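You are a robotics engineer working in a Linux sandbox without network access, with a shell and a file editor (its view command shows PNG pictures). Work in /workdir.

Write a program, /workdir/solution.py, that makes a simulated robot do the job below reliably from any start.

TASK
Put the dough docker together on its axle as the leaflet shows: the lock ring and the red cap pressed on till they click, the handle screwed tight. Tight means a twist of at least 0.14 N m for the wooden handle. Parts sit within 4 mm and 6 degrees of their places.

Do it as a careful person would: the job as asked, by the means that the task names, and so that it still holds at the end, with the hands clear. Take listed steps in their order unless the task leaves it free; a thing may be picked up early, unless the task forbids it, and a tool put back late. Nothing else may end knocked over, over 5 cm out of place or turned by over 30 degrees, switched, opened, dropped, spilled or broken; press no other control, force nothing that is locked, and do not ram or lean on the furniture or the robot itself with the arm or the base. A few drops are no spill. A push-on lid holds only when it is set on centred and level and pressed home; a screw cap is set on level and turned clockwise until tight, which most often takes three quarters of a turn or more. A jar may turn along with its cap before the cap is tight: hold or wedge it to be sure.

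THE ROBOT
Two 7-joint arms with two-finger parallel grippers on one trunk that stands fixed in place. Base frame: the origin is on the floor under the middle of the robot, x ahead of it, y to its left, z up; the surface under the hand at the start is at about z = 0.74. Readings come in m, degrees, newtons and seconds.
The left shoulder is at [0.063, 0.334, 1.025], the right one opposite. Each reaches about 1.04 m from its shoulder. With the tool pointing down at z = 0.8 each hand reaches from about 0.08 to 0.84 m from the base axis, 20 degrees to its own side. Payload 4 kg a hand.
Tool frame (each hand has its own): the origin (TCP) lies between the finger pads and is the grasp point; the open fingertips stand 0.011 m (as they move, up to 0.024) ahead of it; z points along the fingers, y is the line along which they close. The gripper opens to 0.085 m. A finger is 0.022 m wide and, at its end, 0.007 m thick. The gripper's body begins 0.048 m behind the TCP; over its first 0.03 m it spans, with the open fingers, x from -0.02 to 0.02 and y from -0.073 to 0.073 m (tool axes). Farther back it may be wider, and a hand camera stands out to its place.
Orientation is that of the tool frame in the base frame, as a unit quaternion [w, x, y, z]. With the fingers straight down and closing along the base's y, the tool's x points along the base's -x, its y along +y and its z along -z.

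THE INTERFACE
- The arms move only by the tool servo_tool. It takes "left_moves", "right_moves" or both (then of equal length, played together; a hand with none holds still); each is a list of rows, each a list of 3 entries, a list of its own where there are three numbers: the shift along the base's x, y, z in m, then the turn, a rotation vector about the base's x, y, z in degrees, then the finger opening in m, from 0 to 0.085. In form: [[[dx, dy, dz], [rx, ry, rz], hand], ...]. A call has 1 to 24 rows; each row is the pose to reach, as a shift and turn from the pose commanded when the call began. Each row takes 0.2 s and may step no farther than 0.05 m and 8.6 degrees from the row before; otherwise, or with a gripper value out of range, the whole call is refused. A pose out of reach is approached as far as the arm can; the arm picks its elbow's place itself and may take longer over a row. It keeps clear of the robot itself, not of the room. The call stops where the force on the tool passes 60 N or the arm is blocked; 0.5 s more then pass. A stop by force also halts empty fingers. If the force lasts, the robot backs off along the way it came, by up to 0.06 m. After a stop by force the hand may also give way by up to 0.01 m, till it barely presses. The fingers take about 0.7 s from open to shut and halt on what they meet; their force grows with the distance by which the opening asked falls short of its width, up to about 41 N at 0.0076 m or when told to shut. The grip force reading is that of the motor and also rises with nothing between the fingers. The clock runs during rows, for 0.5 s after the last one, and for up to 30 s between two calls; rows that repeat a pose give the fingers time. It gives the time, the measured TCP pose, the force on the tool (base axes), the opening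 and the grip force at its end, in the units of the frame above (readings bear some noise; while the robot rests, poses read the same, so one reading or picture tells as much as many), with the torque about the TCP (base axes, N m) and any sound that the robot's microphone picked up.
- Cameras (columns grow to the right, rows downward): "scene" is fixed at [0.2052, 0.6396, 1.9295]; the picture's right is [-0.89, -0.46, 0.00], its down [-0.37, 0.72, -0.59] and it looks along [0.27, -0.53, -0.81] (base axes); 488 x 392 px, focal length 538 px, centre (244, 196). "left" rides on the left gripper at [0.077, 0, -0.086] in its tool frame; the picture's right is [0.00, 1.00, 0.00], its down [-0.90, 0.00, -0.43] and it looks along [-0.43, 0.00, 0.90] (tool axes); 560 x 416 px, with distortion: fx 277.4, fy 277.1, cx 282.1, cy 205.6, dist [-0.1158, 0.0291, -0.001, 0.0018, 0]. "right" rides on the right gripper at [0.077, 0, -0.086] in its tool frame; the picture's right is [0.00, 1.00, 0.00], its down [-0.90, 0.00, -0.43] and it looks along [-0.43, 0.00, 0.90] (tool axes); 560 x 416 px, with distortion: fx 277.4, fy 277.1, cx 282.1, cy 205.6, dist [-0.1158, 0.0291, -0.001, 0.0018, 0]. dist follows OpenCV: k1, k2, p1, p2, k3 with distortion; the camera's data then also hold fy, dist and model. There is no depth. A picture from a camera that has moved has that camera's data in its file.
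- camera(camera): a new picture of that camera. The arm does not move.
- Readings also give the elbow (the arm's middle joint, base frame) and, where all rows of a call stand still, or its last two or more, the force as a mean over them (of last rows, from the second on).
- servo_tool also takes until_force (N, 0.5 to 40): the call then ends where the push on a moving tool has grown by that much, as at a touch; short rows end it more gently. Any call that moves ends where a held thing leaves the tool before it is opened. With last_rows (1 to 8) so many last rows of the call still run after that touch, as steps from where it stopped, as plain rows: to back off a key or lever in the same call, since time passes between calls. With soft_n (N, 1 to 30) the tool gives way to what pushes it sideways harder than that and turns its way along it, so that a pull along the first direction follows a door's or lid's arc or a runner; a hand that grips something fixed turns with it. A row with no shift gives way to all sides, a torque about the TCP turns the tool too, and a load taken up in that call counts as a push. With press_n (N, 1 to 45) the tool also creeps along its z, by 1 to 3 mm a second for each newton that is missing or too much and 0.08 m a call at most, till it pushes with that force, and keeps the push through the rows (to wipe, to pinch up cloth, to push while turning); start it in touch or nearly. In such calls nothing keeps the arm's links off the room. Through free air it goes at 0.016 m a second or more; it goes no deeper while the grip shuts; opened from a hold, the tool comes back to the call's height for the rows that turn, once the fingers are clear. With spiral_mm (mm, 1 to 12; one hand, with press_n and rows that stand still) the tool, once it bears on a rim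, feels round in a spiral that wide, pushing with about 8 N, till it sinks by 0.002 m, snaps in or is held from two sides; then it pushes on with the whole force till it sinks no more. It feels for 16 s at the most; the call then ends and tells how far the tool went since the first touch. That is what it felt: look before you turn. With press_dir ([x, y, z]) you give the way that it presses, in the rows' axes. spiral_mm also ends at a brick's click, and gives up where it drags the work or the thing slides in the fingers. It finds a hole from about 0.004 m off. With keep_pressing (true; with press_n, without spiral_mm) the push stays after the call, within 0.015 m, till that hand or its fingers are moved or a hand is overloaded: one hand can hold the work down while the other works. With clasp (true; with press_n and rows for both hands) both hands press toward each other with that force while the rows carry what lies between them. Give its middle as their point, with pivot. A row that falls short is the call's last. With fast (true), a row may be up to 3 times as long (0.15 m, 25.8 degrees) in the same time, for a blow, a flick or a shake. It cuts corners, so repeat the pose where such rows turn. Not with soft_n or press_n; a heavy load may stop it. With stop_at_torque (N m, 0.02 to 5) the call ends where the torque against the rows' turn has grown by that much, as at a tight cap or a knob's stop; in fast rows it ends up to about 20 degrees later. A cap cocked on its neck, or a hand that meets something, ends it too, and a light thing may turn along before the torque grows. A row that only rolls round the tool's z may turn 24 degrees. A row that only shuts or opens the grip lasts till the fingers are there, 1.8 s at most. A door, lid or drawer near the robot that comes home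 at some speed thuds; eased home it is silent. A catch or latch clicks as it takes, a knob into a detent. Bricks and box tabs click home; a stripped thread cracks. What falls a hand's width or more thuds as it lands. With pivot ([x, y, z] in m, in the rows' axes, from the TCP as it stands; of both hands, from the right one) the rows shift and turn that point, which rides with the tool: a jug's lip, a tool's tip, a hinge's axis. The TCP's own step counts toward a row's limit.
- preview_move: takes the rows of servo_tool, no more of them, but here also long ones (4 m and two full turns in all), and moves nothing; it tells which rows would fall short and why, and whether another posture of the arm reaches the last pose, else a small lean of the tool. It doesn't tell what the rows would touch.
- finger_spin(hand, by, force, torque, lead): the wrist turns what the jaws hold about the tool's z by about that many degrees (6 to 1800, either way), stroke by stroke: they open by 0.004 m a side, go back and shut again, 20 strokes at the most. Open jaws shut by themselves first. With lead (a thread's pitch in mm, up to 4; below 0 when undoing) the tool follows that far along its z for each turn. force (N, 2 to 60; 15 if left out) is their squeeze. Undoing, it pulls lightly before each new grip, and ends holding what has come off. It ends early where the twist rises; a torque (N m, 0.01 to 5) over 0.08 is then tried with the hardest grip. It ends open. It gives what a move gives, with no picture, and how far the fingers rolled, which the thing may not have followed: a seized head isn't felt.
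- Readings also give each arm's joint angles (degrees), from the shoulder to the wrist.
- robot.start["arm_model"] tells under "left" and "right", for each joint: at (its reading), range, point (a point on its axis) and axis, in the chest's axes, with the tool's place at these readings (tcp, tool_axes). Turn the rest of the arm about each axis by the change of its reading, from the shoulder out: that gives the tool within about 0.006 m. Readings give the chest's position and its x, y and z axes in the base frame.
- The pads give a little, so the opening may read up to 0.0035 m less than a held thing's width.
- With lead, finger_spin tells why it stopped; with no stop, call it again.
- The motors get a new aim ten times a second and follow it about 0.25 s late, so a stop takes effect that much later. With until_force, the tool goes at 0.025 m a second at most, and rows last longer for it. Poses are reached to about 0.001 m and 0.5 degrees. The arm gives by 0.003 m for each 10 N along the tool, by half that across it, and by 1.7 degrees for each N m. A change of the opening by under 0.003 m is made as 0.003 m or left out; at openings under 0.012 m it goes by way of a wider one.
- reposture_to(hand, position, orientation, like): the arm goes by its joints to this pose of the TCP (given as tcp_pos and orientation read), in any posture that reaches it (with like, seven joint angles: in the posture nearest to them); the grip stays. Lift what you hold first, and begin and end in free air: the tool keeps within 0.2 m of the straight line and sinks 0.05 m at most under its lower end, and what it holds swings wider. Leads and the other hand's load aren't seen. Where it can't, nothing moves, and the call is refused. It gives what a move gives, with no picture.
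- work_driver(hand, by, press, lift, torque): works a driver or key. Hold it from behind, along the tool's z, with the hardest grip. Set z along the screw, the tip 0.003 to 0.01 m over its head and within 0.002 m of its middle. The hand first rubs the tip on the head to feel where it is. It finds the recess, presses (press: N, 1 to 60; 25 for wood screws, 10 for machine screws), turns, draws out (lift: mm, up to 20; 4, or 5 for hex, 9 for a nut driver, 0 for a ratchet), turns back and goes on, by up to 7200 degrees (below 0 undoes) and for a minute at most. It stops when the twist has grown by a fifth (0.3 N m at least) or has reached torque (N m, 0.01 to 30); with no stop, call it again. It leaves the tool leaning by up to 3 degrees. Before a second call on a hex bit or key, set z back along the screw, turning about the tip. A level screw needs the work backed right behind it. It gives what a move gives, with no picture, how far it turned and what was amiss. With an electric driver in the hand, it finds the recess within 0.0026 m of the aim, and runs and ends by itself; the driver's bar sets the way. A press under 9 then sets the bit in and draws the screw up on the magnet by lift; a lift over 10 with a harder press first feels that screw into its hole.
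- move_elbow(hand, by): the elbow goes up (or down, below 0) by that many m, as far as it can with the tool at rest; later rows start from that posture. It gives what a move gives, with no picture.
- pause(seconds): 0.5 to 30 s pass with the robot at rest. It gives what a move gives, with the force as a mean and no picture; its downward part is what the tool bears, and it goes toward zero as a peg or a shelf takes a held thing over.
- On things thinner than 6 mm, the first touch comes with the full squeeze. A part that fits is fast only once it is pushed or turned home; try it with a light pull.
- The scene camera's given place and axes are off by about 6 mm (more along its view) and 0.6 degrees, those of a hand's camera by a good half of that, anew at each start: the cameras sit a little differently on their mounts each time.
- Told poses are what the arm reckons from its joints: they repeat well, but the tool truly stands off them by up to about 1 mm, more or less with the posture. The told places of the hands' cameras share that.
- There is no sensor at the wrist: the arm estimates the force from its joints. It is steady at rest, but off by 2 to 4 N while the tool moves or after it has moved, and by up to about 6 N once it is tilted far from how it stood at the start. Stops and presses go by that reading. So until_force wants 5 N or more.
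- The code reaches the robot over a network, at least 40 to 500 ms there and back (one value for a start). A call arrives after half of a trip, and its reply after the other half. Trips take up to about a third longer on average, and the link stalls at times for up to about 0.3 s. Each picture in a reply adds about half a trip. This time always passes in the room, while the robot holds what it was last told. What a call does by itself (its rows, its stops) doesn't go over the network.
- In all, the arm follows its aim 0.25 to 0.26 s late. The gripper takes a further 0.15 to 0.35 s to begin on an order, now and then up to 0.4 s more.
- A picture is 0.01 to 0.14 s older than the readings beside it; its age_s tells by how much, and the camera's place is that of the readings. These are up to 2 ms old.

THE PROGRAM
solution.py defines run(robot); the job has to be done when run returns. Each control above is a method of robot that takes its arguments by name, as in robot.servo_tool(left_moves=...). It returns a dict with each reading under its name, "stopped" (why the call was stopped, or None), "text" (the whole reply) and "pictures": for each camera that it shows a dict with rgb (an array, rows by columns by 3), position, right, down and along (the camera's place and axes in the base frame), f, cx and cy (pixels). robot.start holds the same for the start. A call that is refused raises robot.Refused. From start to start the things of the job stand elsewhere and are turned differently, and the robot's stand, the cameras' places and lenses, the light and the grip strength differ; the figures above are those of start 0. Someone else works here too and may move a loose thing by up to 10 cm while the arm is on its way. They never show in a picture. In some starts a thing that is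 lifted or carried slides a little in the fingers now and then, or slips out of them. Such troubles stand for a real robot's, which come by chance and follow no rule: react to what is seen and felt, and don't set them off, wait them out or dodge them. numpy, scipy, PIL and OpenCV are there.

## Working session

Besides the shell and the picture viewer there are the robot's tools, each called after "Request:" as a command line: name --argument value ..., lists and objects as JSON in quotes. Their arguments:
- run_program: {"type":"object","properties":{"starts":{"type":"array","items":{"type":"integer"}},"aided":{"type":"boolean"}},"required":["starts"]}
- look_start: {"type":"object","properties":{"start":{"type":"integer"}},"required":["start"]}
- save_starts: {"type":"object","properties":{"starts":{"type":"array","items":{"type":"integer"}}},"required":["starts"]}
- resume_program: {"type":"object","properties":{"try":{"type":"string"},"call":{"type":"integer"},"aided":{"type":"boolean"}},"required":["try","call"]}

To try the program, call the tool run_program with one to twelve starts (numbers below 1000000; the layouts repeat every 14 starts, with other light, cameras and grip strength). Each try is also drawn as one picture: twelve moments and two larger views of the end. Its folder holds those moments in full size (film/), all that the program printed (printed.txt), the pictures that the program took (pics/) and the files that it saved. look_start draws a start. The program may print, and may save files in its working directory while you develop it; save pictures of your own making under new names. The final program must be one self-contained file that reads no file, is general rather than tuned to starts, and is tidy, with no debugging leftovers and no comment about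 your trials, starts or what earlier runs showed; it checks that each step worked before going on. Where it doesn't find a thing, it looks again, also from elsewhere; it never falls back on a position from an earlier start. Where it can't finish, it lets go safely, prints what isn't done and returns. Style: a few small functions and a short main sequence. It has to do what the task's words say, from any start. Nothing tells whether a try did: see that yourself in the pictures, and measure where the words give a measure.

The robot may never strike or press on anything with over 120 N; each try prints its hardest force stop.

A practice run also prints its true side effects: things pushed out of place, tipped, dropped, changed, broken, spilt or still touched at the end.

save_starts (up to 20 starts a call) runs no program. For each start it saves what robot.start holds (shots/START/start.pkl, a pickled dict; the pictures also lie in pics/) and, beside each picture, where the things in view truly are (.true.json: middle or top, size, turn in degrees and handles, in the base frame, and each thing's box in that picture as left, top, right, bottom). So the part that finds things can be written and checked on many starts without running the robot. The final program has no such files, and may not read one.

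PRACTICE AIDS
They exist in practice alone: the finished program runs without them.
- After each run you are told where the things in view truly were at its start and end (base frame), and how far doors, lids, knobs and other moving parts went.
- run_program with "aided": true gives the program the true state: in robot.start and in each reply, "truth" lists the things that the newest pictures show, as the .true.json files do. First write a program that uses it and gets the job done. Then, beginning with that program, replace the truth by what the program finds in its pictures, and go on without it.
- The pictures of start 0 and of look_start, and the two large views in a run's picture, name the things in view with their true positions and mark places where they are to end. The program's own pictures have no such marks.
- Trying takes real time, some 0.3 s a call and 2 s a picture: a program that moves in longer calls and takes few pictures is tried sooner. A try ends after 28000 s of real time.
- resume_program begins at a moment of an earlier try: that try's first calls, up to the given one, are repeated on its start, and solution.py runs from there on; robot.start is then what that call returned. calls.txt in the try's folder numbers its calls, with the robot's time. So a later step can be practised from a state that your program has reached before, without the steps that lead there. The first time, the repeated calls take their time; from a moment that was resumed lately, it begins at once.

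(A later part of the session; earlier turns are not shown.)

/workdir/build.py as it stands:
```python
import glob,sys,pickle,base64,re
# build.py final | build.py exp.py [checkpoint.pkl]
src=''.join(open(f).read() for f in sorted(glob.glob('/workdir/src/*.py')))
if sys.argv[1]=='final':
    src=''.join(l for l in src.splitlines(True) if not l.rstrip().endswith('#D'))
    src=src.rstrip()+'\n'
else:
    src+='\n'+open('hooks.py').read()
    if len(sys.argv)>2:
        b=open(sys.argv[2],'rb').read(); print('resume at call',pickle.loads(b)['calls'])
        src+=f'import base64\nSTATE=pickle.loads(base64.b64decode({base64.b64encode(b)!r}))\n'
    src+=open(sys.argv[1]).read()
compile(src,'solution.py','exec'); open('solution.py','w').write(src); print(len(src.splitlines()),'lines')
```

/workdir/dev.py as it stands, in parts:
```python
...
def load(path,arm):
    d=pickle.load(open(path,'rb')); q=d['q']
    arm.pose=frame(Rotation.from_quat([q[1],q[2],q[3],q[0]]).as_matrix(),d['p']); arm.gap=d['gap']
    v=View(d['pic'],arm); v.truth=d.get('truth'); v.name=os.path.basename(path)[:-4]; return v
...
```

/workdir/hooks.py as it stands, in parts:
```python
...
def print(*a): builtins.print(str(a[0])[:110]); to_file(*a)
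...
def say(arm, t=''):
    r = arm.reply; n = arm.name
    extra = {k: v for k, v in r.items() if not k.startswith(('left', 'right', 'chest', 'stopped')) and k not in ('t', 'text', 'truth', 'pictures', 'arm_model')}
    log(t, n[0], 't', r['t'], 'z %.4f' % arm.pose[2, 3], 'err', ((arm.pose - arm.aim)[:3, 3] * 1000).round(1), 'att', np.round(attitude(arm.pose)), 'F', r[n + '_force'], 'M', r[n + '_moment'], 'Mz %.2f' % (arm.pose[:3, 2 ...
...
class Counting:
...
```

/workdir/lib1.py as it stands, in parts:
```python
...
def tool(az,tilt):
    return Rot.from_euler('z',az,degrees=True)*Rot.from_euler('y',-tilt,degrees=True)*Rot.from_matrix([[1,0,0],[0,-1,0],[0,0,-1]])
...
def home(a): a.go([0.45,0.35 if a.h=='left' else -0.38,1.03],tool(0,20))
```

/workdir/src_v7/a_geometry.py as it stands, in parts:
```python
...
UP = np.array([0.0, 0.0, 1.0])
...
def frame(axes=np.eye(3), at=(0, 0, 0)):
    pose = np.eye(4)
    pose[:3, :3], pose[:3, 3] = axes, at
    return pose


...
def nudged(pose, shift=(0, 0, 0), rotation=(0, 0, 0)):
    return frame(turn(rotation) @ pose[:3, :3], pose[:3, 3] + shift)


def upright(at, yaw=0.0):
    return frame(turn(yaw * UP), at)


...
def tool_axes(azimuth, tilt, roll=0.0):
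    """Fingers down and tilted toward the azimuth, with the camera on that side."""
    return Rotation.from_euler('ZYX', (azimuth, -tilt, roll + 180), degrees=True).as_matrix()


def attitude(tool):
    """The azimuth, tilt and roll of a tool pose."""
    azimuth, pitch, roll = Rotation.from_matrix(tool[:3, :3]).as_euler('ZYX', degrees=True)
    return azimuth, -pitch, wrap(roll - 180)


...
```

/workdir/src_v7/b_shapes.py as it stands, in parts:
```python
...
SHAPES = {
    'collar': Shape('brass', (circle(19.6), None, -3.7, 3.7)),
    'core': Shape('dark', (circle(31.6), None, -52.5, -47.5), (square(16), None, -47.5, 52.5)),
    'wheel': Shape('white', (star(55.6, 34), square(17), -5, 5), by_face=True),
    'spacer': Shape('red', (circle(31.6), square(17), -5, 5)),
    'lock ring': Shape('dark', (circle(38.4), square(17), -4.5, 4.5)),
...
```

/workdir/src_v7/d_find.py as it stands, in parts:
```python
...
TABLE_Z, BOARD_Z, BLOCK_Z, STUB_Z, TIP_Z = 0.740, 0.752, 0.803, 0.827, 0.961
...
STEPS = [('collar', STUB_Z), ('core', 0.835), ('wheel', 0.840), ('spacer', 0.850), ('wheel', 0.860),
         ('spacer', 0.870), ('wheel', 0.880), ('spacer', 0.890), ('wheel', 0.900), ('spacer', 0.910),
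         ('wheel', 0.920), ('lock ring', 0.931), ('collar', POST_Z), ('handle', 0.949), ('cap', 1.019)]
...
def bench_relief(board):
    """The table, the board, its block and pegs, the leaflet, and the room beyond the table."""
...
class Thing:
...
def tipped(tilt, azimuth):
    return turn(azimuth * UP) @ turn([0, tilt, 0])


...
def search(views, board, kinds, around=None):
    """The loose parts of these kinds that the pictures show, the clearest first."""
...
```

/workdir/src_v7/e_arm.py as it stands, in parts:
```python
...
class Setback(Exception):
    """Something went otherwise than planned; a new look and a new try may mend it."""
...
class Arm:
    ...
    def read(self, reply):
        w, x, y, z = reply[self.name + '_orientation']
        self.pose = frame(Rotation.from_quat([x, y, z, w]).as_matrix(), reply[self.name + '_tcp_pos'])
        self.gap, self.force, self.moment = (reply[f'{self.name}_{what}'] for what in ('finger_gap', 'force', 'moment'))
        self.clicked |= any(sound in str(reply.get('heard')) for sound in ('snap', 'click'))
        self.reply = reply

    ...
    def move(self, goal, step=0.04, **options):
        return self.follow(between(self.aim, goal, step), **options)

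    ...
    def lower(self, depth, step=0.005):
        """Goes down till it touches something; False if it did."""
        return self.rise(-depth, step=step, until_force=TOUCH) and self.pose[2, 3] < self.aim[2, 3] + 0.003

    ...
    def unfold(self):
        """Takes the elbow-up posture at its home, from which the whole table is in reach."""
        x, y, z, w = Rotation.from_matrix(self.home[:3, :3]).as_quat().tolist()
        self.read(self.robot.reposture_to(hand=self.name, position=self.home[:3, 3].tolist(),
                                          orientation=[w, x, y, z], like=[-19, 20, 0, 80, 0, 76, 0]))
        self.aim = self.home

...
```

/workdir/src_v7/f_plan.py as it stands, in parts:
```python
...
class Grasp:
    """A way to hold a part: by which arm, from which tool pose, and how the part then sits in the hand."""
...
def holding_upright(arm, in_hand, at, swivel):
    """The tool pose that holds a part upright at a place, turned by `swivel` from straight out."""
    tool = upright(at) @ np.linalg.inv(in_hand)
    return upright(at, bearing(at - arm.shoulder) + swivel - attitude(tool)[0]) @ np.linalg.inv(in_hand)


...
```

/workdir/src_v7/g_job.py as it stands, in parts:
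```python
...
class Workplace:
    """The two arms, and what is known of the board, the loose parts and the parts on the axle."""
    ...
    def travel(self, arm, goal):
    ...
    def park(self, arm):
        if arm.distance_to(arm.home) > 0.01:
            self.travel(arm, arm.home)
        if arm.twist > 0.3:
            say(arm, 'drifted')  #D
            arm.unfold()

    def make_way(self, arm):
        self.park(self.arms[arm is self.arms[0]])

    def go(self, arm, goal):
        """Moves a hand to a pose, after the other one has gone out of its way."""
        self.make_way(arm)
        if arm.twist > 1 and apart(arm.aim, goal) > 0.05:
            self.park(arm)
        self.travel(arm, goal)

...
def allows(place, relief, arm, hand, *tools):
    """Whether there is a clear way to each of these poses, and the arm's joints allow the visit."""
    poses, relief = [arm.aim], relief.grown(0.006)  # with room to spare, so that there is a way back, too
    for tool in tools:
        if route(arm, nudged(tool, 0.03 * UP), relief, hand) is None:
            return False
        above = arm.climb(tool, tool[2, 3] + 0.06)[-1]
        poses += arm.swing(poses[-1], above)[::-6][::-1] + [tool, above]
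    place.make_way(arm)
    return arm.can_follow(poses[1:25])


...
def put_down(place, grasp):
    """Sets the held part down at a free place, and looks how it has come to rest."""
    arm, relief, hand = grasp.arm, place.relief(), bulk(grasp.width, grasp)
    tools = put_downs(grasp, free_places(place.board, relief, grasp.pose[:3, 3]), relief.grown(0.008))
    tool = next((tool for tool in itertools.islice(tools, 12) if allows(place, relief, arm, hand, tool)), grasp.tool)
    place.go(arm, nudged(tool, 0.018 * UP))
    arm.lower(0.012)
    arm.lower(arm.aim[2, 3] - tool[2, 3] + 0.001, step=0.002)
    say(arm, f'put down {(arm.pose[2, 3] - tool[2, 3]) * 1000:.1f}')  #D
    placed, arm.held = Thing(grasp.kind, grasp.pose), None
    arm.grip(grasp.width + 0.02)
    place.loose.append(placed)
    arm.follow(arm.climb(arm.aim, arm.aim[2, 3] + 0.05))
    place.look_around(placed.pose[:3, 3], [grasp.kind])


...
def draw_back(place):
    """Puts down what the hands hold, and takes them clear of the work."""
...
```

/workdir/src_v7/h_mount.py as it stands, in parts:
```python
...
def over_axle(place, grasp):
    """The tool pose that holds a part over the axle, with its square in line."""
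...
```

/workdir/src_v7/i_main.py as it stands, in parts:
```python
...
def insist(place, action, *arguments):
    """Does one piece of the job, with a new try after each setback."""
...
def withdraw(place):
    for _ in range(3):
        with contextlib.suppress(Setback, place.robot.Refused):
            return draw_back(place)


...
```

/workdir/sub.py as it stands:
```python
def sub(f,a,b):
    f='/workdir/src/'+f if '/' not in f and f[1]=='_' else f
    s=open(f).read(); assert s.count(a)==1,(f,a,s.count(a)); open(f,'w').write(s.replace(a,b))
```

View /workdir/runs/033_start83/film.png

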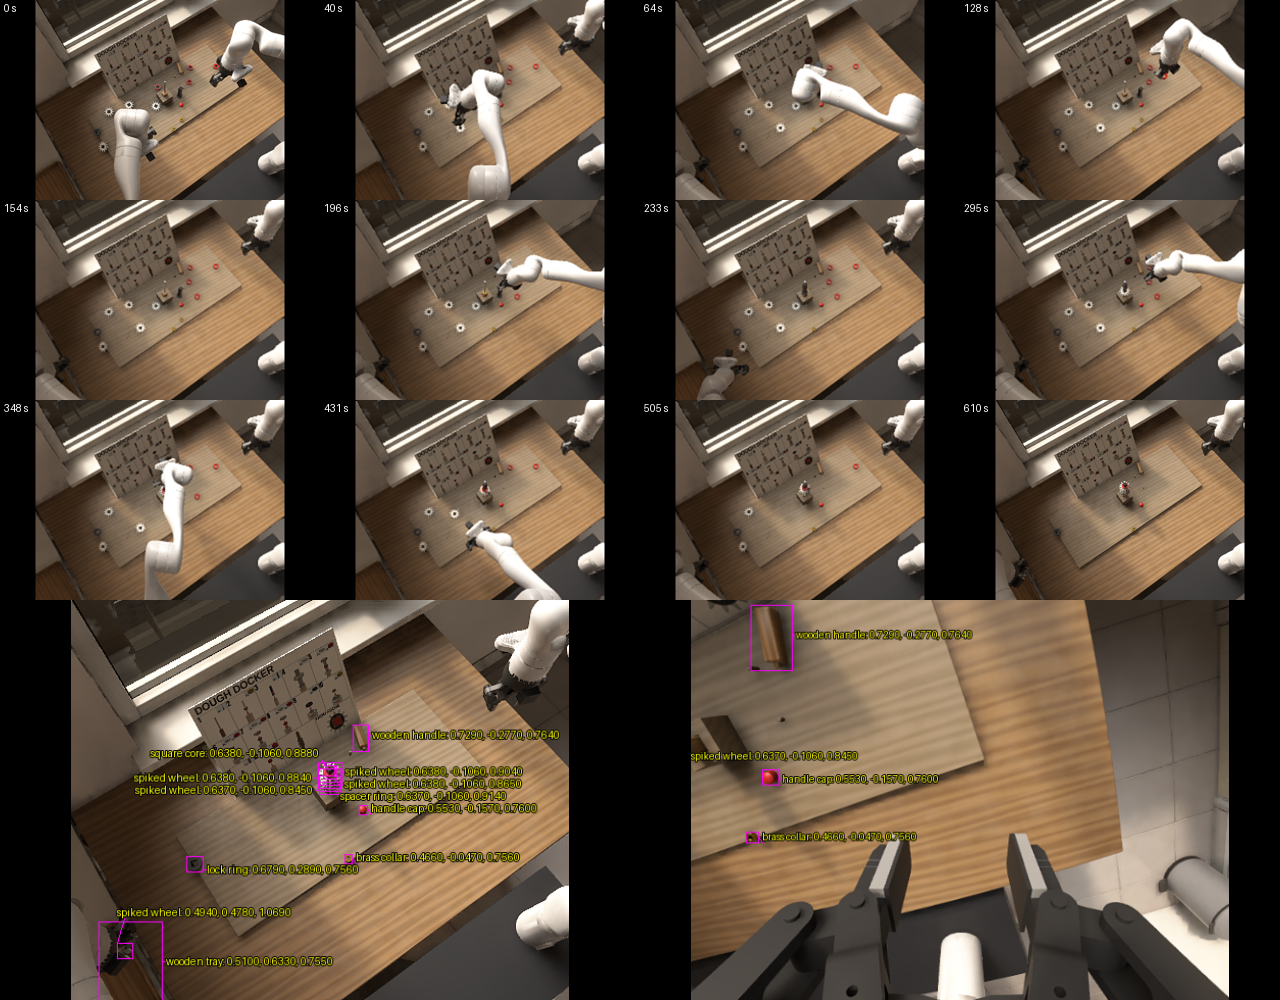

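```bash
cd /workdir && cat > x10.py <<'E'
def run(robot):
    place = Workplace(robot); arm = place.arms[0]
    P = builtins.print
    P('q', robot.start['left_joint angles'], 'elbow', robot.start['left_elbow'], 'tcp', robot.start['left_tcp_pos'], attitude(arm.pose), arm.gap)
    try: P([(j['range']) for j in robot.start['arm_model']['left']['joints']])
    except Exception as e: P('no model', list(robot.start))
    arm.opening = 0.044
    x, y, z, w = Rotation.from_matrix(arm.home[:3, :3]).as_quat().tolist()
    try:
        arm.read(robot.reposture_to(hand='left', position=arm.home[:3, 3].tolist(), orientation=[w, x, y, z], like=[-19, 20, 0, 80, 0, 76, 0])); P('ok')
    except robot.Refused as e: P('refused', e)
    for by in (0.1, 0.1, 0.1, 0.1):
        try:
            r = robot.move_elbow(hand='left', by=by); arm.read(r); P('elbow', by, r['left_joint angles'], r['left_elbow'], r['left_tcp_pos'], r['t'], r['stopped'], [l for l in r['text'].split('\n') if not l.startswith(('t:', 'left_', 'right_', 'chest'))])
        except robot.Refused as e: P('refused', e)
    try:
        arm.unfold(); P('unfolded', arm.reply['left_joint angles'], arm.gap)
    except robot.Refused as e: P('refused', e)
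E
python3 build.py x10.py; python3 - <<'E'
import pickle
s=pickle.load(open('/workdir/shots/0/start.pkl','rb'))
import pprint; pprint.pprint(s['arm_model']['left'],width=200)
E
```

```text
1684 lines
{'at': [37.4, 12.27, -3.05, 76.21, 0.74, 91.58, 139.69],
 'axis': [[0.0, 0.0, -1.0], [0.6074, 0.7944, 0.0], [0.1688, -0.1291, 0.9772], [0.6479, 0.7616, -0.0113], [0.7616, -0.6475, 0.0268], [0.6477, 0.7619, 0.0016], [0.0005, 0.0017, -1.0]],
 'point': [[0.06, 0.33, -0.1284], [0.0633, 0.3343, 0.0], [0.1027, 0.3122, 0.2056], [0.134, 0.2802, 0.4112], [0.2886, 0.1404, 0.4169], [0.3692, 0.0716, 0.4197], [0.3692, 0.0718, 0.2523]],
 'range': [[-175.0, 175.0], [-126.0, 126.0], [-175.0, 175.0], [2.0, 145.0], [-175.0, 175.0], [-117.0, 117.0], [-175.0, 175.0]],
 'slides': [False, False, False, False, False, False, False],
 'tcp': [0.3693, 0.072, 0.1102],
 'tool_axes': [[-1.0, 0.0011, -0.0005], [0.0011, 1.0, 0.0017], [0.0005, 0.0017, -1.0]]}
```

Request:
resume_program --try "033_start83" --call 266

```text
start 83: the program ran to its end; ended at 607 s after 6 calls; force stops 0; side effects: dk wheel3 is still touched; picture: runs/034_start83/film.png
truly, at the start (base frame, m): brass collar middle [0.485, -0.109, 0.756], turned -76.0 degrees; brass collar middle [0.466, -0.047, 0.756], turned 147.0 degrees; square core middle [0.604, -0.182, 0.805], turned 106.0 degrees; spiked wheel middle [0.711, 0.075, 0.757], turned -93.0 degrees; spacer ring middle [0.711, -0.111, 0.757], turned -68.0 degrees; spiked wheel middle [0.738, 0.183, 0.757], turned 146.0 degrees; spacer ring middle [0.708, -0.33, 0.757], turned -60.0 degrees; spiked wheel middle [0.595, 0.301, 0.754], turned -133.0 degrees; spacer ring middle [0.639, -0.273, 0.757], turned 112.0 degrees; spiked wheel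 middle [0.624, -0.041, 0.757], turned 118.0 degrees; spacer ring middle [0.631, -0.456, 0.757], turned 137.0 degrees; spiked wheel middle [0.569, 0.093, 0.757], turned -44.0 degrees; lock ring middle [0.679, 0.289, 0.756], turned -18.0 degrees; wooden handle middle [0.729, -0.277, 0.764], turned 163.0 degrees; handle cap middle [0.553, -0.157, 0.76], turned -101.0 degrees; docker axle middle [0.638, -0.107, 0.856], turned -90.0 degrees
truly, at the end (base frame, m): brass collar middle [0.638, -0.106, 0.831], turned -100.0 degrees; brass collar middle [0.466, -0.047, 0.756], turned 147.0 degrees; square core middle [0.638, -0.106, 0.888], turned 92.0 degrees; spiked wheel middle [0.638, -0.106, 0.865], turned -88.0 degrees; spiked wheel middle [0.638, -0.106, 0.904], turned 92.0 degrees; spacer ring middle [0.638, -0.106, 0.894], turned 4.0 degrees; spiked wheel middle [0.494, 0.477, 1.069], turned 151.0 degrees; spacer ring middle [0.638, -0.106, 0.855], turned 91.0 degrees; spiked wheel middle [0.637, -0.106, 0.845], turned -179.0 degrees; spacer ring middle [0.637, -0.106, 0.914], turned -178.0 degrees; spiked wheel middle [0.638, -0.106, 0.884], turned -89.0 degrees; lock ring middle [0.679, 0.289, 0.756], turned -18.0 degrees; wooden handle middle [0.729, -0.277, 0.764], turned 163.0 degrees; handle cap middle [0.553, -0.157, 0.76], turned -101.0 degrees; wooden tray middle [0.51, 0.633, 0.755], turned -90.0 degrees
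q [-48.8, 24.5, -47.2, 77.1, -161.2, -82.0, 163.8] elbow [0.1671, 0.4629, 1.4101] tcp [0.5005, 0.4804, 1.08] (np.float64(19.11587073402141), np.float64(3.9361042073423045), np.float64(-0.0819354030622037)) 0.0549
no model ['stopped', 'text', 't', 'left_tcp_pos', 'left_orientation', 'left_force', 'left_moment', 'left_finger_gap', 'left_grip_force', 'left_joint angles', 'left_elbow', 'right_tcp_pos', 'right_orientation', 'right_force', 'right_moment', 'right_finger_gap', 'right_grip_force', 'right_joint angles', 'right_elbow', "left joints allow a turn about the tool's z of", 'chest position', 'chest axes', 'pictures', 'arm_model']
refused it found no way there; nothing moved
elbow 0.1 [-44.5, 22.7, -39.5, 77.2, -164.9, -81.2, 166.8] [0.1679, 0.4461, 1.4139] [0.5008, 0.4794, 1.0803] 602.3 None ['left hand out of reach, approached as far as the arm can: row 1']
elbow 0.1 [-38.6, 20.9, -29.6, 77.5, -169.3, -80.3, 170.5] [0.1711, 0.4271, 1.419] [0.5008, 0.4794, 1.0802] 603.8 None ['left hand out of reach, approached as far as the arm can: row 1']
elbow 0.1 [-38.7, 20.9, -29.7, 77.5, -169.2, -80.4, 170.5] [0.1711, 0.4271, 1.419] [0.5008, 0.4795, 1.08] 605.0 None ['left hand out of reach, approached as far as the arm can: row 1']
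elbow 0.1 [-38.7, 20.9, -29.7, 77.5, -169.2, -80.4, 170.5] [0.1711, 0.4271, 1.419] [0.5008, 0.4795, 1.08] 606.1 None ['left hand out of reach, approached as far as the arm can: row 1']
refused it found no way there; nothing moved
```

```bash
cd /workdir && cat > x10.py <<'E'
def run(robot):
    place = Workplace(robot); arm = place.arms[0]
    P = builtins.print
    def rp(arm, tool, like):
        x, y, z, w = Rotation.from_matrix(tool[:3, :3]).as_quat().tolist()
        try:
            arm.read(robot.reposture_to(hand=arm.name, position=tool[:3, 3].tolist(), orientation=[w, x, y, z], like=like)); arm.aim = tool
            r = arm.reply; P('ok', arm.name[0], like, r[arm.name + '_joint angles'], r[arm.name + '_elbow'], r['t'], arm.gap, r['stopped'])
        except robot.Refused as e: P('refused', like, e)
    for arm in place.arms:
        st = frame(tool_axes(19 * arm.side, 48), arm.home[:3, 3])
        if arm.side < 0:
            rp(arm, st, [-19, -5, 0, 128, 0, 12, 0])
            rp(arm, st, [-19, -5, 0, 128, 165, -12, -165])
            rp(arm, arm.home, [-19, 20, 0, 80, 165, -76, -165])
        rp(arm, st, [-19, -5, 0, 128, 0, 12, 0])
        q = arm.reply[arm.name + '_joint angles']
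        if abs(q[4]) > 90:
            rp(arm, st, [-19, -5, 0, 128, q[4], -12, q[6]])
            rp(arm, st, [-19, -5, 0, 128, 0, 12, 0])
        rp(arm, arm.home, [-19, 20, 0, 80, 0, 76, 0])
E
python3 build.py x10.py
```

```text
1687 lines
```

Request:
resume_program --try "033_start83" --call 266

```text
start 83: the program ran to its end; ended at 634 s after 9 calls; force stops 0; side effects: dk wheel3 is still touched; picture: runs/035_start83/film.png
truly, at the start (base frame, m): brass collar middle [0.485, -0.109, 0.756], turned -76.0 degrees; brass collar middle [0.466, -0.047, 0.756], turned 147.0 degrees; square core middle [0.604, -0.182, 0.805], turned 106.0 degrees; spiked wheel middle [0.711, 0.075, 0.757], turned -93.0 degrees; spacer ring middle [0.711, -0.111, 0.757], turned -68.0 degrees; spiked wheel middle [0.738, 0.183, 0.757], turned 146.0 degrees; spacer ring middle [0.708, -0.33, 0.757], turned -60.0 degrees; spiked wheel middle [0.595, 0.301, 0.754], turned -133.0 degrees; spacer ring middle [0.639, -0.273, 0.757], turned 112.0 degrees; spiked wheel middle [0.624, -0.041, 0.757], turned 118.0 degrees; spacer ring middle [0.631, -0.456, 0.757], turned 137.0 degrees; spiked wheel middle [0.569, 0.093, 0.757], turned -44.0 degrees; lock ring middle [0.679, 0.289, 0.756], turned -18.0 degrees; wooden handle middle [0.729, -0.277, 0.764], turned 163.0 degrees; handle cap middle [0.553, -0.157, 0.76], turned -101.0 degrees; docker axle middle [0.638, -0.107, 0.856], turned -90.0 degrees
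truly, at the end (base frame, m): brass collar middle [0.466, -0.047, 0.756], turned 147.0 degrees; square core middle [0.638, -0.106, 0.888], turned 92.0 degrees; spiked wheel middle [0.638, -0.106, 0.865], turned -88.0 degrees; spiked wheel middle [0.638, -0.106, 0.904], turned 92.0 degrees; spiked wheel middle [0.494, 0.478, 1.069], turned 151.0 degrees; spiked wheel middle [0.637, -0.106, 0.845], turned -179.0 degrees; spacer ring middle [0.637, -0.106, 0.914], turned -178.0 degrees; spiked wheel middle [0.638, -0.106, 0.884], turned -89.0 degrees; lock ring middle [0.679, 0.289, 0.756], turned -18.0 degrees; wooden handle middle [0.729, -0.277, 0.764], turned 163.0 degrees; handle cap middle [0.553, -0.157, 0.76], turned -101.0 degrees; wooden tray middle [0.51, 0.633, 0.755], turned -90.0 degrees
refused [-19, -5, 0, 128, 0, 12, 0] it found no way there; nothing moved
refused [-19, -5, 0, 128, -161.2, -12, 163.8] it found no way there; nothing moved
refused [-19, -5, 0, 128, 0, 12, 0] it found no way there; nothing moved
refused [-19, 20, 0, 80, 0, 76, 0] it found no way there; nothing moved
ok r [-19, -5, 0, 128, 0, 12, 0] [-20.2, -5.1, -1.3, 124.9, 0.8, 12.3, -1.1] [0.0229, -0.322, 1.4439] 606.4 0.0465 None
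ok r [-19, -5, 0, 128, 165, -12, -165] [-62.2, -5.5, -38.8, 123.9, 154.8, -13.5, -154.9] [0.033, -0.2941, 1.4428] 615.2 0.0465 None
ok r [-19, 20, 0, 80, 165, -76, -165] [-7.6, 18.1, 16.4, 79.0, 174.5, -79.6, -175.3] [0.19, -0.3529, 1.424] 619.6 0.0465 None
ok r [-19, -5, 0, 128, 0, 12, 0] [-15.2, -5.2, 3.4, 125.0, 2.0, 12.3, -1.9] [0.022, -0.3251, 1.4439] 629.7 0.0465 None
ok r [-19, 20, 0, 80, 0, 76, 0] [-18.0, 18.0, 1.5, 78.6, -0.6, 79.3, 0.4] [0.1822, -0.375, 1.4251] 634.1 0.0465 None
```

```bash
cd /workdir && cat > x10.py <<'E'
def run(robot):
    place = Workplace(robot); arm = place.arms[0]; arm.opening = 0.044
    P = builtins.print
    def show(t):
        r = arm.reply; P(t, r[arm.name + '_joint angles'], r['t'], arm.gap, r['stopped'])
    def rp(arm, tool, like):
        x, y, z, w = Rotation.from_matrix(tool[:3, :3]).as_quat().tolist()
        try:
            arm.read(robot.reposture_to(hand=arm.name, position=tool[:3, 3].tolist(), orientation=[w, x, y, z], like=like)); arm.aim = tool
            show(f'ok {like}'); return True
        except robot.Refused as e: P('refused', like)
    q = lambda: list(arm.reply['left_joint angles'])
    st = frame(tool_axes(19 * arm.side, 48), arm.home[:3, 3])
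    rp(arm, nudged(arm.home, 0.02 * UP), q())
    rp(arm, arm.home, [-19, 20, 0, 80, -170, -76, 170])
    arm.move(st); show('servo straight')
    rp(arm, st, [-19, -5, 0, 128, 0, 12, 0])
    rp(arm, arm.home, [-19, 20, 0, 80, 0, 76, 0])
    arm.move(arm.home); show('servo home')
    rp(arm, arm.home, [-19, 20, 0, 80, 0, 76, 0])
    if arm.twist > 0.5:
        st = frame(tool_axes(0, 48), (0.525, 0.33, 1.08))
        arm.move(st); show('servo straight 2')
        rp(arm, st, [0, -5, 0, 128, 0, 12, 0])
E
python3 build.py x10.py
```

```text
1690 lines
```

Request:
resume_program --try "033_start83" --call 266

```text
start 83: the program ran to its end; ended at 615 s after 9 calls; force stops 0; side effects: dk wheel3 is still touched; picture: runs/036_start83/film.png
truly, at the start (base frame, m): brass collar middle [0.485, -0.109, 0.756], turned -76.0 degrees; brass collar middle [0.466, -0.047, 0.756], turned 147.0 degrees; square core middle [0.604, -0.182, 0.805], turned 106.0 degrees; spiked wheel middle [0.711, 0.075, 0.757], turned -93.0 degrees; spacer ring middle [0.711, -0.111, 0.757], turned -68.0 degrees; spiked wheel middle [0.738, 0.183, 0.757], turned 146.0 degrees; spacer ring middle [0.708, -0.33, 0.757], turned -60.0 degrees; spiked wheel middle [0.595, 0.301, 0.754], turned -133.0 degrees; spacer ring middle [0.639, -0.273, 0.757], turned 112.0 degrees; spiked wheel middle [0.624, -0.041, 0.757], turned 118.0 degrees; spacer ring middle [0.631, -0.456, 0.757], turned 137.0 degrees; spiked wheel middle [0.569, 0.093, 0.757], turned -44.0 degrees; lock ring middle [0.679, 0.289, 0.756], turned -18.0 degrees; wooden handle middle [0.729, -0.277, 0.764], turned 163.0 degrees; handle cap middle [0.553, -0.157, 0.76], turned -101.0 degrees; docker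 axle middle [0.638, -0.107, 0.856], turned -90.0 degrees
truly, at the end (base frame, m): brass collar middle [0.466, -0.047, 0.756], turned 147.0 degrees; square core middle [0.638, -0.106, 0.888], turned 92.0 degrees; spiked wheel middle [0.638, -0.106, 0.865], turned -88.0 degrees; spiked wheel middle [0.638, -0.106, 0.904], turned 92.0 degrees; spiked wheel middle [0.528, 0.33, 1.067], turned 139.0 degrees; spiked wheel middle [0.637, -0.106, 0.845], turned -179.0 degrees; spacer ring middle [0.637, -0.106, 0.914], turned -178.0 degrees; spiked wheel middle [0.638, -0.106, 0.884], turned -89.0 degrees; lock ring middle [0.679, 0.289, 0.756], turned -18.0 degrees; wooden handle middle [0.729, -0.277, 0.764], turned 163.0 degrees; handle cap middle [0.553, -0.157, 0.76], turned -101.0 degrees; wooden tray middle [0.51, 0.633, 0.755], turned -90.0 degrees
ok [-48.8, 24.5, -47.2, 77.1, -161.2, -82.0, 163.8] [-49.2, 24.7, -49.3, 73.8, -160.5, -85.8, 163.5] 601.8 0.0549 None
ok [-19, 20, 0, 80, -170, -76, 170] [-30.2, 19.0, -16.8, 78.3, -173.9, -79.4, 174.5] 604.3 0.0549 None
servo straight [-104.5, 23.8, -107.3, 123.8, -105.6, -33.1, 111.5] 608.8 0.0549 None
refused [-19, -5, 0, 128, 0, 12, 0]
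refused [-19, 20, 0, 80, 0, 76, 0]
servo home [-60.7, 40.4, -84.8, 77.1, -137.2, -93.0, 144.2] 611.7 0.0549 None
refused [-19, 20, 0, 80, 0, 76, 0]
servo straight 2 [-86.6, 22.4, -106.9, 123.4, -108.1, -31.7, 113.5] 614.1 0.0549 None
refused [0, -5, 0, 128, 0, 12, 0]
```

```bash
cd /workdir && cat > x10.py <<'E'
def run(robot):
    place = Workplace(robot); arm = place.arms[0]; arm.opening = 0.044
    P = builtins.print
    def show(t):
        r = arm.reply; P(t, r[arm.name + '_joint angles'], r['t'], arm.gap, r['stopped'])
    def rp(arm, tool, like):
        x, y, z, w = Rotation.from_matrix(tool[:3, :3]).as_quat().tolist()
        try:
            arm.read(robot.reposture_to(hand=arm.name, position=tool[:3, 3].tolist(), orientation=[w, x, y, z], like=like)); arm.aim = tool
            show(f'ok {np.round(like)}'); return True
        except robot.Refused as e: P('refused', np.round(like))
    def at(share, roll):
        tilt, q2, q4, q6 = np.array([4, 18, 79, 79]) + share * np.array([48, -25, 50, -74])
        rp(arm, frame(tool_axes(19 * arm.side, tilt), arm.home[:3, 3]), [-19, float(q2), 0, float(q4), roll, float(-q6 if roll else q6), -roll])
    for s in (0, 1/3, 2/3, 1): at(s, -170)
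    for s in (1, 0, 0.5, 0, 2/3, 1/3, 0): at(s, 0)
E
python3 build.py x10.py
```

```text
1682 lines
```

Request:
resume_program --try "033_start83" --call 266

```text
start 83: the program ran to its end; ended at 608 s after 11 calls; force stops 0; side effects: dk wheel3 is still touched; picture: runs/037_start83/film.png
truly, at the start (base frame, m): brass collar middle [0.485, -0.109, 0.756], turned -76.0 degrees; brass collar middle [0.466, -0.047, 0.756], turned 147.0 degrees; square core middle [0.604, -0.182, 0.805], turned 106.0 degrees; spiked wheel middle [0.711, 0.075, 0.757], turned -93.0 degrees; spacer ring middle [0.711, -0.111, 0.757], turned -68.0 degrees; spiked wheel middle [0.738, 0.183, 0.757], turned 146.0 degrees; spacer ring middle [0.708, -0.33, 0.757], turned -60.0 degrees; spiked wheel middle [0.595, 0.301, 0.754], turned -133.0 degrees; spacer ring middle [0.639, -0.273, 0.757], turned 112.0 degrees; spiked wheel middle [0.624, -0.041, 0.757], turned 118.0 degrees; spacer ring middle [0.631, -0.456, 0.757], turned 137.0 degrees; spiked wheel middle [0.569, 0.093, 0.757], turned -44.0 degrees; lock ring middle [0.679, 0.289, 0.756], turned -18.0 degrees; wooden handle middle [0.729, -0.277, 0.764], turned 163.0 degrees; handle cap middle [0.553, -0.157, 0.76], turned -101.0 degrees; docker axle middle [0.638, -0.107, 0.856], turned -90.0 degrees
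truly, at the end (base frame, m): brass collar middle [0.466, -0.047, 0.756], turned 147.0 degrees; square core middle [0.638, -0.106, 0.888], turned 92.0 degrees; spiked wheel middle [0.638, -0.106, 0.865], turned -88.0 degrees; spiked wheel middle [0.638, -0.106, 0.904], turned 92.0 degrees; spiked wheel middle [0.497, 0.478, 1.068], turned 156.0 degrees; spiked wheel middle [0.637, -0.106, 0.845], turned -179.0 degrees; spacer ring middle [0.637, -0.106, 0.914], turned -178.0 degrees; spiked wheel middle [0.638, -0.106, 0.884], turned -89.0 degrees; lock ring middle [0.679, 0.289, 0.756], turned -18.0 degrees; wooden handle middle [0.729, -0.277, 0.764], turned 163.0 degrees; handle cap middle [0.553, -0.157, 0.76], turned -101.0 degrees; wooden tray middle [0.51, 0.633, 0.755], turned -90.0 degrees
ok [ -19.   18.    0.   79. -170.  -79.  170.] [-31.2, 19.3, -18.3, 78.0, -173.4, -79.7, 174.2] 603.0 0.0549 None
ok [ -19.   10.    0.   96. -170.  -54.  170.] [-35.3, 8.1, -19.3, 95.4, -175.8, -57.0, 175.8] 605.1 0.0549 None
refused [ -19.    1.    0.  112. -170.  -30.  170.]
refused [ -19.   -7.    0.  129. -170.   -5.  170.]
refused [-19.  -7.   0. 129.   0.   5.   0.]
refused [-19.  18.   0.  79.   0.  79.   0.]
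refused [-19.   6.   0. 104.   0.  42.   0.]
refused [-19.  18.   0.  79.   0.  79.   0.]
refused [-19.   1.   0. 112.   0.  30.   0.]
refused [-19.  10.   0.  96.   0.  54.   0.]
refused [-19.  18.   0.  79.   0.  79.   0.]
```

```bash
cd /workdir && grep -l "no way there" runs/*/log.txt runs/*/printed.txt; python3 - <<'E'
import glob,re
for f in sorted(glob.glob('runs/0[23]*/log.txt')):
    prev=0; out=[]
    for l in open(f):
        m=re.search(r' q \[([^\]]*)\]',l)
        if not m: continue
        q=list(map(int,m.group(1).split(',')))
        tw=max(abs(q[2])/60,abs(q[4])/90)
        if tw>1: out.append(l.split(' t ')[0][:34]+' '+re.search(r'att (\[[^\]]*\])',l).group(1).replace('.','').replace('  ',' ')+str(q).replace(' ',''))
    if out: print(f[5:16],len(out),out[:3])
E
```

```text
runs/033_start83/printed.txt
runs/034_start83/printed.txt
runs/035_start83/printed.txt
026_start44 1 ['[45] drifted l [19 4 -0][-58,32,-68,77,-149,-86,154]']
026_start49 1 ['[211] drifted r [-19  4  0][21,25,63,80,-24,84,22]']
026_start50 5 ['[60] drifted l [19 4 0][22,27,66,80,-26,85,24]', '[76] drifted l [19 4 -0][22,27,67,80,-26,86,24]', '[324] drifted l [19 4 0][18,24,57,80,159,-83,-161]']
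026_start52 1 ['[60] drifted r [-19  4 -0][-57,32,-68,77,-149,-87,154]']
026_start53 2 ['[58] drifted l [19 4 -0][24,29,72,80,-29,86,26]', '[172] picked spacer r [94 37 0][-20,79,-65,66,32,55,71]']
029_start44 3 ['[332] on top l [-161  -0  42][-28,74,-66,97,60,24,111]', '[333] bearing l [-161  -0  42][-28,74,-66,97,60,24,111]', '[334] pushed cap on top True by [  [-161  -0  42][-21,72,-63,94,61,21,105]']
030_start56 1 ['[349] put down 1.6 r [144 -63  0][34,57,-14,121,100,74,6]']
030_start57 3 ['[40] drifted r [-19  4 -0][28,37,87,80,141,-93,-145]', '[49] drifted l [19 4 -0][19,25,61,80,-23,84,21]', '[326] put down -0.8 r [56 62 -1][-63,83,-61,119,26,-1,72]']
030_start58 1 ['[45] drifted l [19 4 -0][-60,39,-82,77,-140,-92,146]']
030_start62 2 ['[68] drifted r [-19  4 -0][-57,31,-66,77,30,86,-25]', '[299] drifted l [19 4 0][-57,31,-66,77,30,86,-25]']
030_start64 6 ['[60] drifted l [19 4 -0][22,27,67,80,-26,85,24]', '[76] drifted l [19 4 -0][22,27,67,80,-26,85,24]', '[94] drifted l [19 4 0][22,27,67,80,-26,86,24]']
031_start60 4 ['[38] put down 0.2 r [132 37 -0][0,88,-83,60,49,75,78]', '[42] drifted r [-19  4 -0][-56,30,-64,77,28,85,-24]', '[50] drifted l [19 4 -0][20,25,62,80,-23,84,22]']
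031_start61 1 ['[38] put down 1.0 r [108 32 -0][-37,80,-77,92,51,61,66]']
031_start63 1 ['[211] drifted r [-19  4 -0][21,25,63,80,-24,84,22]']
031_start69 1 ['[271] drifted l [19 4 0][20,26,62,80,-24,84,22]']
```

```bash
cd /workdir && grep -n -A8 "def park" src/g_job.py; grep -n -A8 "def go" src/g_job.py; cat src/i_main.py; cat sub.py
```

```text
52:    def park(self, arm):
53-        if arm.distance_to(arm.home) > 0.01:
54-            self.travel(arm, arm.home)
55-        if arm.twist > 0.3:
56-            say(arm, 'drifted')  #D
57-            arm.unfold()
58-
59-    def make_way(self, arm):
60-        self.park(self.arms[arm is self.arms[0]])
62:    def go(self, arm, goal):
63-        """Moves a hand to a pose, after the other one has gone out of its way."""
64-        self.make_way(arm)
65-        if arm.twist > 1 and apart(arm.aim, goal) > 0.05:
66-            self.park(arm)
67-        self.travel(arm, goal)
68-
69-    def masked(self, view):
70-        """A picture for finding loose parts: what the block and the axle cover is left out."""
# ---------------------------------------------------------------- the job

FASTENINGS = {'lock ring': press, 'handle': screw, 'cap': press}


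def insist(place, action, *arguments):
    """Does one piece of the job, with a new try after each setback."""
    for attempt in range(10):
        try:
            if attempt:
                recover(place, thorough=attempt % 2 == 0)
            return action(place, *arguments)
        except (Setback, place.robot.Refused) as setback:
            log('SETBACK')  #D
            print(f'Setback: {setback}.')
    raise GiveUp('of too many setbacks')


def withdraw(place):
    for _ in range(3):
        with contextlib.suppress(Setback, place.robot.Refused):
            return draw_back(place)


def run(robot):
    robot = Counting(robot)  #D
    place, to_do = Workplace(robot), list(STEPS)
    try:
        insist(place, Workplace.begin)
        insist(place, clear_the_axle)
        for kind, seat in STEPS:
            checkpoint(place, f's{len(place.stack)}')  #D
            insist(place, mount, kind, seat)
            if kind in FASTENINGS:
                checkpoint(place, f'f{len(place.stack)}')  #D
                insist(place, FASTENINGS[kind], kind)
            to_do.pop(0)
        print('The docker is put together.')
    except GiveUp as reason:
        print(f'Not done, because {reason}. Still to be fitted: {", ".join(kind for kind, _ in to_do)}.')
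    withdraw(place)
    summary()  #D
def sub(f,a,b):
    f='/workdir/src/'+f if '/' not in f and f[1]=='_' else f
    s=open(f).read(); assert s.count(a)==1,(f,a,s.count(a)); open(f,'w').write(s.replace(a,b))
```

```bash
cd /workdir && python3 - <<'E'
from sub import sub
sub('g_job.py',"""            say(arm, 'drifted')  #D
            arm.unfold()
""","""            say(arm, 'drifted')  #D
            with contextlib.suppress(self.robot.Refused):
                arm.unfold()
""")
sub('g_job.py',"""            self.park(arm)
        self.travel(arm, goal)
""","""            self.park(arm)
            if arm.held and arm.twist > 1:  # only an empty hand is sure to be turned back
                raise Setback('the wrist has flipped')
        self.travel(arm, goal)
""")
sub('g_job.py',"""    place.go(arm, nudged(tool, 0.018 * UP))
""","""    place.make_way(arm)
    place.travel(arm, nudged(tool, 0.018 * UP))
""")
sub('i_main.py',"""def withdraw(place):
    for _ in range(3):
        with contextlib.suppress(Setback, place.robot.Refused):
            return draw_back(place)
""","""def withdraw(place):
    \"\"\"Leaves the hands empty and clear; a part that can't be brought to a free place is set down where it is.\"\"\"
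    for attempt in range(4):
        with contextlib.suppress(Setback, place.robot.Refused):
            for arm in place.arms:
                if arm.held and attempt > 1 and not arm.lower(arm.aim[2, 3] - TABLE_Z) and arm.reply['stopped']:
                    arm.held = None
            return draw_back(place)
""")
E
cat > x10.py <<'E'
def run(robot):
    place = Workplace(Counting(robot)); arm = place.arms[0]; arm.opening = 0.044
    place.board = upright((0.638, -0.1065, BOARD_Z), 0); place.bench = bench_relief(place.board)
    place.stack = [Thing(k, upright((0.638, -0.1065, s + SHAPES[k].height / 2), 2)) for k, s in STEPS[:10]]
    place.axle = place.stack[1].pose
    place.loose = [Thing('lock ring', upright((0.679, 0.289, 0.7565), -18), .9), Thing('collar', upright((0.466, -0.047, 0.756)), .9), Thing('cap', upright((0.553, -0.157, 0.76)), .9), Thing('handle', frame(tipped(90, 163), (0.729, -0.277, 0.764)), .9)]
    arm.held = Grasp(arm, Thing('wheel', arm.pose @ frame(tool_axes(0, 22).T, (0.005, 0, 0.011))), arm.pose, 0.056, 0.016)
    arm.held.tool = holding_upright(arm, arm.held.in_hand, np.array([0.595, 0.301, 0.757]), 30)
    try:
        insist(place, lambda p: (arm.held and place.go(arm, nudged(over_axle(place, arm.held), 0.05 * UP))))
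        say(arm, 'after')
        insist(place, mount, *STEPS[10])
    except GiveUp as reason:
        print('gave up', reason)
    withdraw(place)
E
python3 build.py x10.py
```

```text
1689 lines
```

Request:
resume_program --try "033_start83" --call 266

```text
start 83: the program ran to its end; ended at 745 s after 59 calls; force stops 0; side effects: none; picture: runs/038_start83/film.png
truly, at the start (base frame, m): brass collar middle [0.485, -0.109, 0.756], turned -76.0 degrees; brass collar middle [0.466, -0.047, 0.756], turned 147.0 degrees; square core middle [0.604, -0.182, 0.805], turned 106.0 degrees; spiked wheel middle [0.711, 0.075, 0.757], turned -93.0 degrees; spacer ring middle [0.711, -0.111, 0.757], turned -68.0 degrees; spiked wheel middle [0.738, 0.183, 0.757], turned 146.0 degrees; spacer ring middle [0.708, -0.33, 0.757], turned -60.0 degrees; spiked wheel middle [0.595, 0.301, 0.754], turned -133.0 degrees; spacer ring middle [0.639, -0.273, 0.757], turned 112.0 degrees; spiked wheel middle [0.624, -0.041, 0.757], turned 118.0 degrees; spacer ring middle [0.631, -0.456, 0.757], turned 137.0 degrees; spiked wheel middle [0.569, 0.093, 0.757], turned -44.0 degrees; lock ring middle [0.679, 0.289, 0.756], turned -18.0 degrees; wooden handle middle [0.729, -0.277, 0.764], turned 163.0 degrees; handle cap middle [0.553, -0.157, 0.76], turned -101.0 degrees; docker axle middle [0.638, -0.107, 0.856], turned -90.0 degrees
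truly, at the end (base frame, m): brass collar middle [0.466, -0.047, 0.756], turned 147.0 degrees; square core middle [0.638, -0.106, 0.888], turned 92.0 degrees; spiked wheel middle [0.638, -0.106, 0.865], turned -88.0 degrees; spiked wheel middle [0.638, -0.106, 0.904], turned 92.0 degrees; spiked wheel middle [0.638, -0.106, 0.924], turned 2.0 degrees; spiked wheel middle [0.638, -0.106, 0.845], turned -178.0 degrees; spacer ring middle [0.638, -0.106, 0.914], turned -177.0 degrees; spiked wheel middle [0.638, -0.106, 0.884], turned -88.0 degrees; lock ring middle [0.679, 0.289, 0.756], turned -18.0 degrees; wooden handle middle [0.729, -0.277, 0.764], turned 163.0 degrees; handle cap middle [0.553, -0.157, 0.76], turned -101.0 degrees; wooden tray middle [0.51, 0.633, 0.755], turned -90.0 degrees
Setback: the wrist has flipped.
```

```bash
cd /workdir && cut -c1-230 runs/038_start83/log.txt | head -50
```

```text
[0] drifted l t 600.6 z 1.0800 err [0. 0. 0.] att [19.  4. -0.] F [0.3, -1.9, -0.2] M [0.3, 0.01, 0.19] Mz -0.17 gap 0.0549 q [-49, 24, -47, 77, -161, -82, 164]  
[1] SETBACK
Setback: the wrist has flipped.
[4] put down 11.0 l t 608.1 z 0.7763 err [-0.1 -0.7  0.1] att [27. 22. -0.] F [0.7, 0.0, 1.0] M [-0.14, -0.04, 0.13] Mz -0.17 gap 0.0549 q [-6, 45, -25, 109, -105, -32, 76] stopped in row 3 (left hand): the force on the tool chang
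[7] drifted l t 614.7 z 1.0801 err [-0.3 -0.5  0.1] att [19.  4. -0.] F [1.3, -0.2, 1.2] M [-0.03, -0.05, 0.26] Mz -0.26 gap 0.076 q [-58, 32, -69, 77, -148, -86, 153]  
[14] found [('wheel', [0.583, 0.305, 0.753], 18, np.float64(0.67))]
[14] gone wheel [0.595 0.3   0.768] [np.float64(0.17), np.float64(0.22), np.float64(0.2)]
[16] drifted l t 649.1 z 1.0801 err [-0.2  0.4  0.1] att [19.  4. -0.] F [1.2, 0.3, 0.5] M [-0.07, 0.15, 0.08] Mz -0.08 gap 0.076 q [15, 23, 53, 80, -19, 82, 17]  
[17] after l t 652.5 z 1.0801 err [0.  0.4 0.1] att [19.  4.  0.] F [1.3, 0.3, 0.2] M [-0.05, 0.0, 0.06] Mz -0.06 gap 0.076 q [-18, 18, 1, 78, 0, 80, 0]  
[20] confirm wheel [2.7 3.5 0. ] [ 0. -0.  0.] [0.94]
[24] picked wheel l t 664.0 z 0.7638 err [-0.1 -0.2  0.3] att [88. 22. -0.] F [1.4, 0.5, 0.8] M [-0.2, -0.08, 0.17] Mz -0.19 gap 0.0542 q [25, 52, 18, 87, 11, 47, -109]  
[29] put down -0.5 l t 675.0 z 0.7747 err [ 0.4 -0.1  0.5] att [-9. 40. -0.] F [0.4, -0.1, 2.4] M [-0.2, 0.1, 0.23] Mz -0.31 gap 0.0542 q [43, 56, 49, 129, 40, -47, -57]  
[34] drifted l t 685.7 z 1.0798 err [-0.3 -0.3 -0.2] att [19.  4.  0.] F [1.4, -1.7, 1.6] M [0.19, 0.02, 0.03] Mz -0.02 gap 0.076 q [27, 34, 82, 80, 145, -91, -148]  
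[39] found [('wheel', [0.594, 0.24, 0.757], 0, np.float64(0.66))]
[42] confirm wheel [-0.  -0.5  0. ] [0. 0. 0.] [0.88]
[46] picked wheel l t 717.9 z 0.7760 err [-0.1 -0.3 -0. ] att [-9. 22.  0.] F [-0.4, -0.8, 1.4] M [-0.03, -0.07, 0.32] Mz -0.30 gap 0.0542 q [9, 41, -1, 110, 7, 6, -8]  
[48] held wheel ref 0.0 slid 0.0 [ 0.1 -2.7 -0. ] -1.5 0.62 
[48] sight [ 0.6347 -0.1067] [-3.3 -0.2] 1.1 0.86
[51]   offer (0, 0) depth 10.9 off [ 0.6 -0.4] l t 729.5 z 0.9526 err [ 0.6 -0.4 -0.6] att [-70.  22.  -0.] F [0.0, -1.9, 1.8] M [0.26, 0.2, 0.27] Mz -0.29 gap 0.0542 q [21, 52, -27, 50, 10, 62, 32]  
[52]   low 0.9207 l t 730.7 z 0.9442 err [ 0.9 -0.3  0.1] att [-70.  22.   0.] F [0.1, -1.5, 1.3] M [0.16, 0.02, 0.26] Mz -0.23 gap 0.0542 q [21, 53, -27, 51, 10, 61, 32]  
[55] inspect wheel 2.9 0.86 [ 0.6 -0.2] others [] 
```

```bash
cd /workdir && python3 build.py x0.py
```

```text
1675 lines
```

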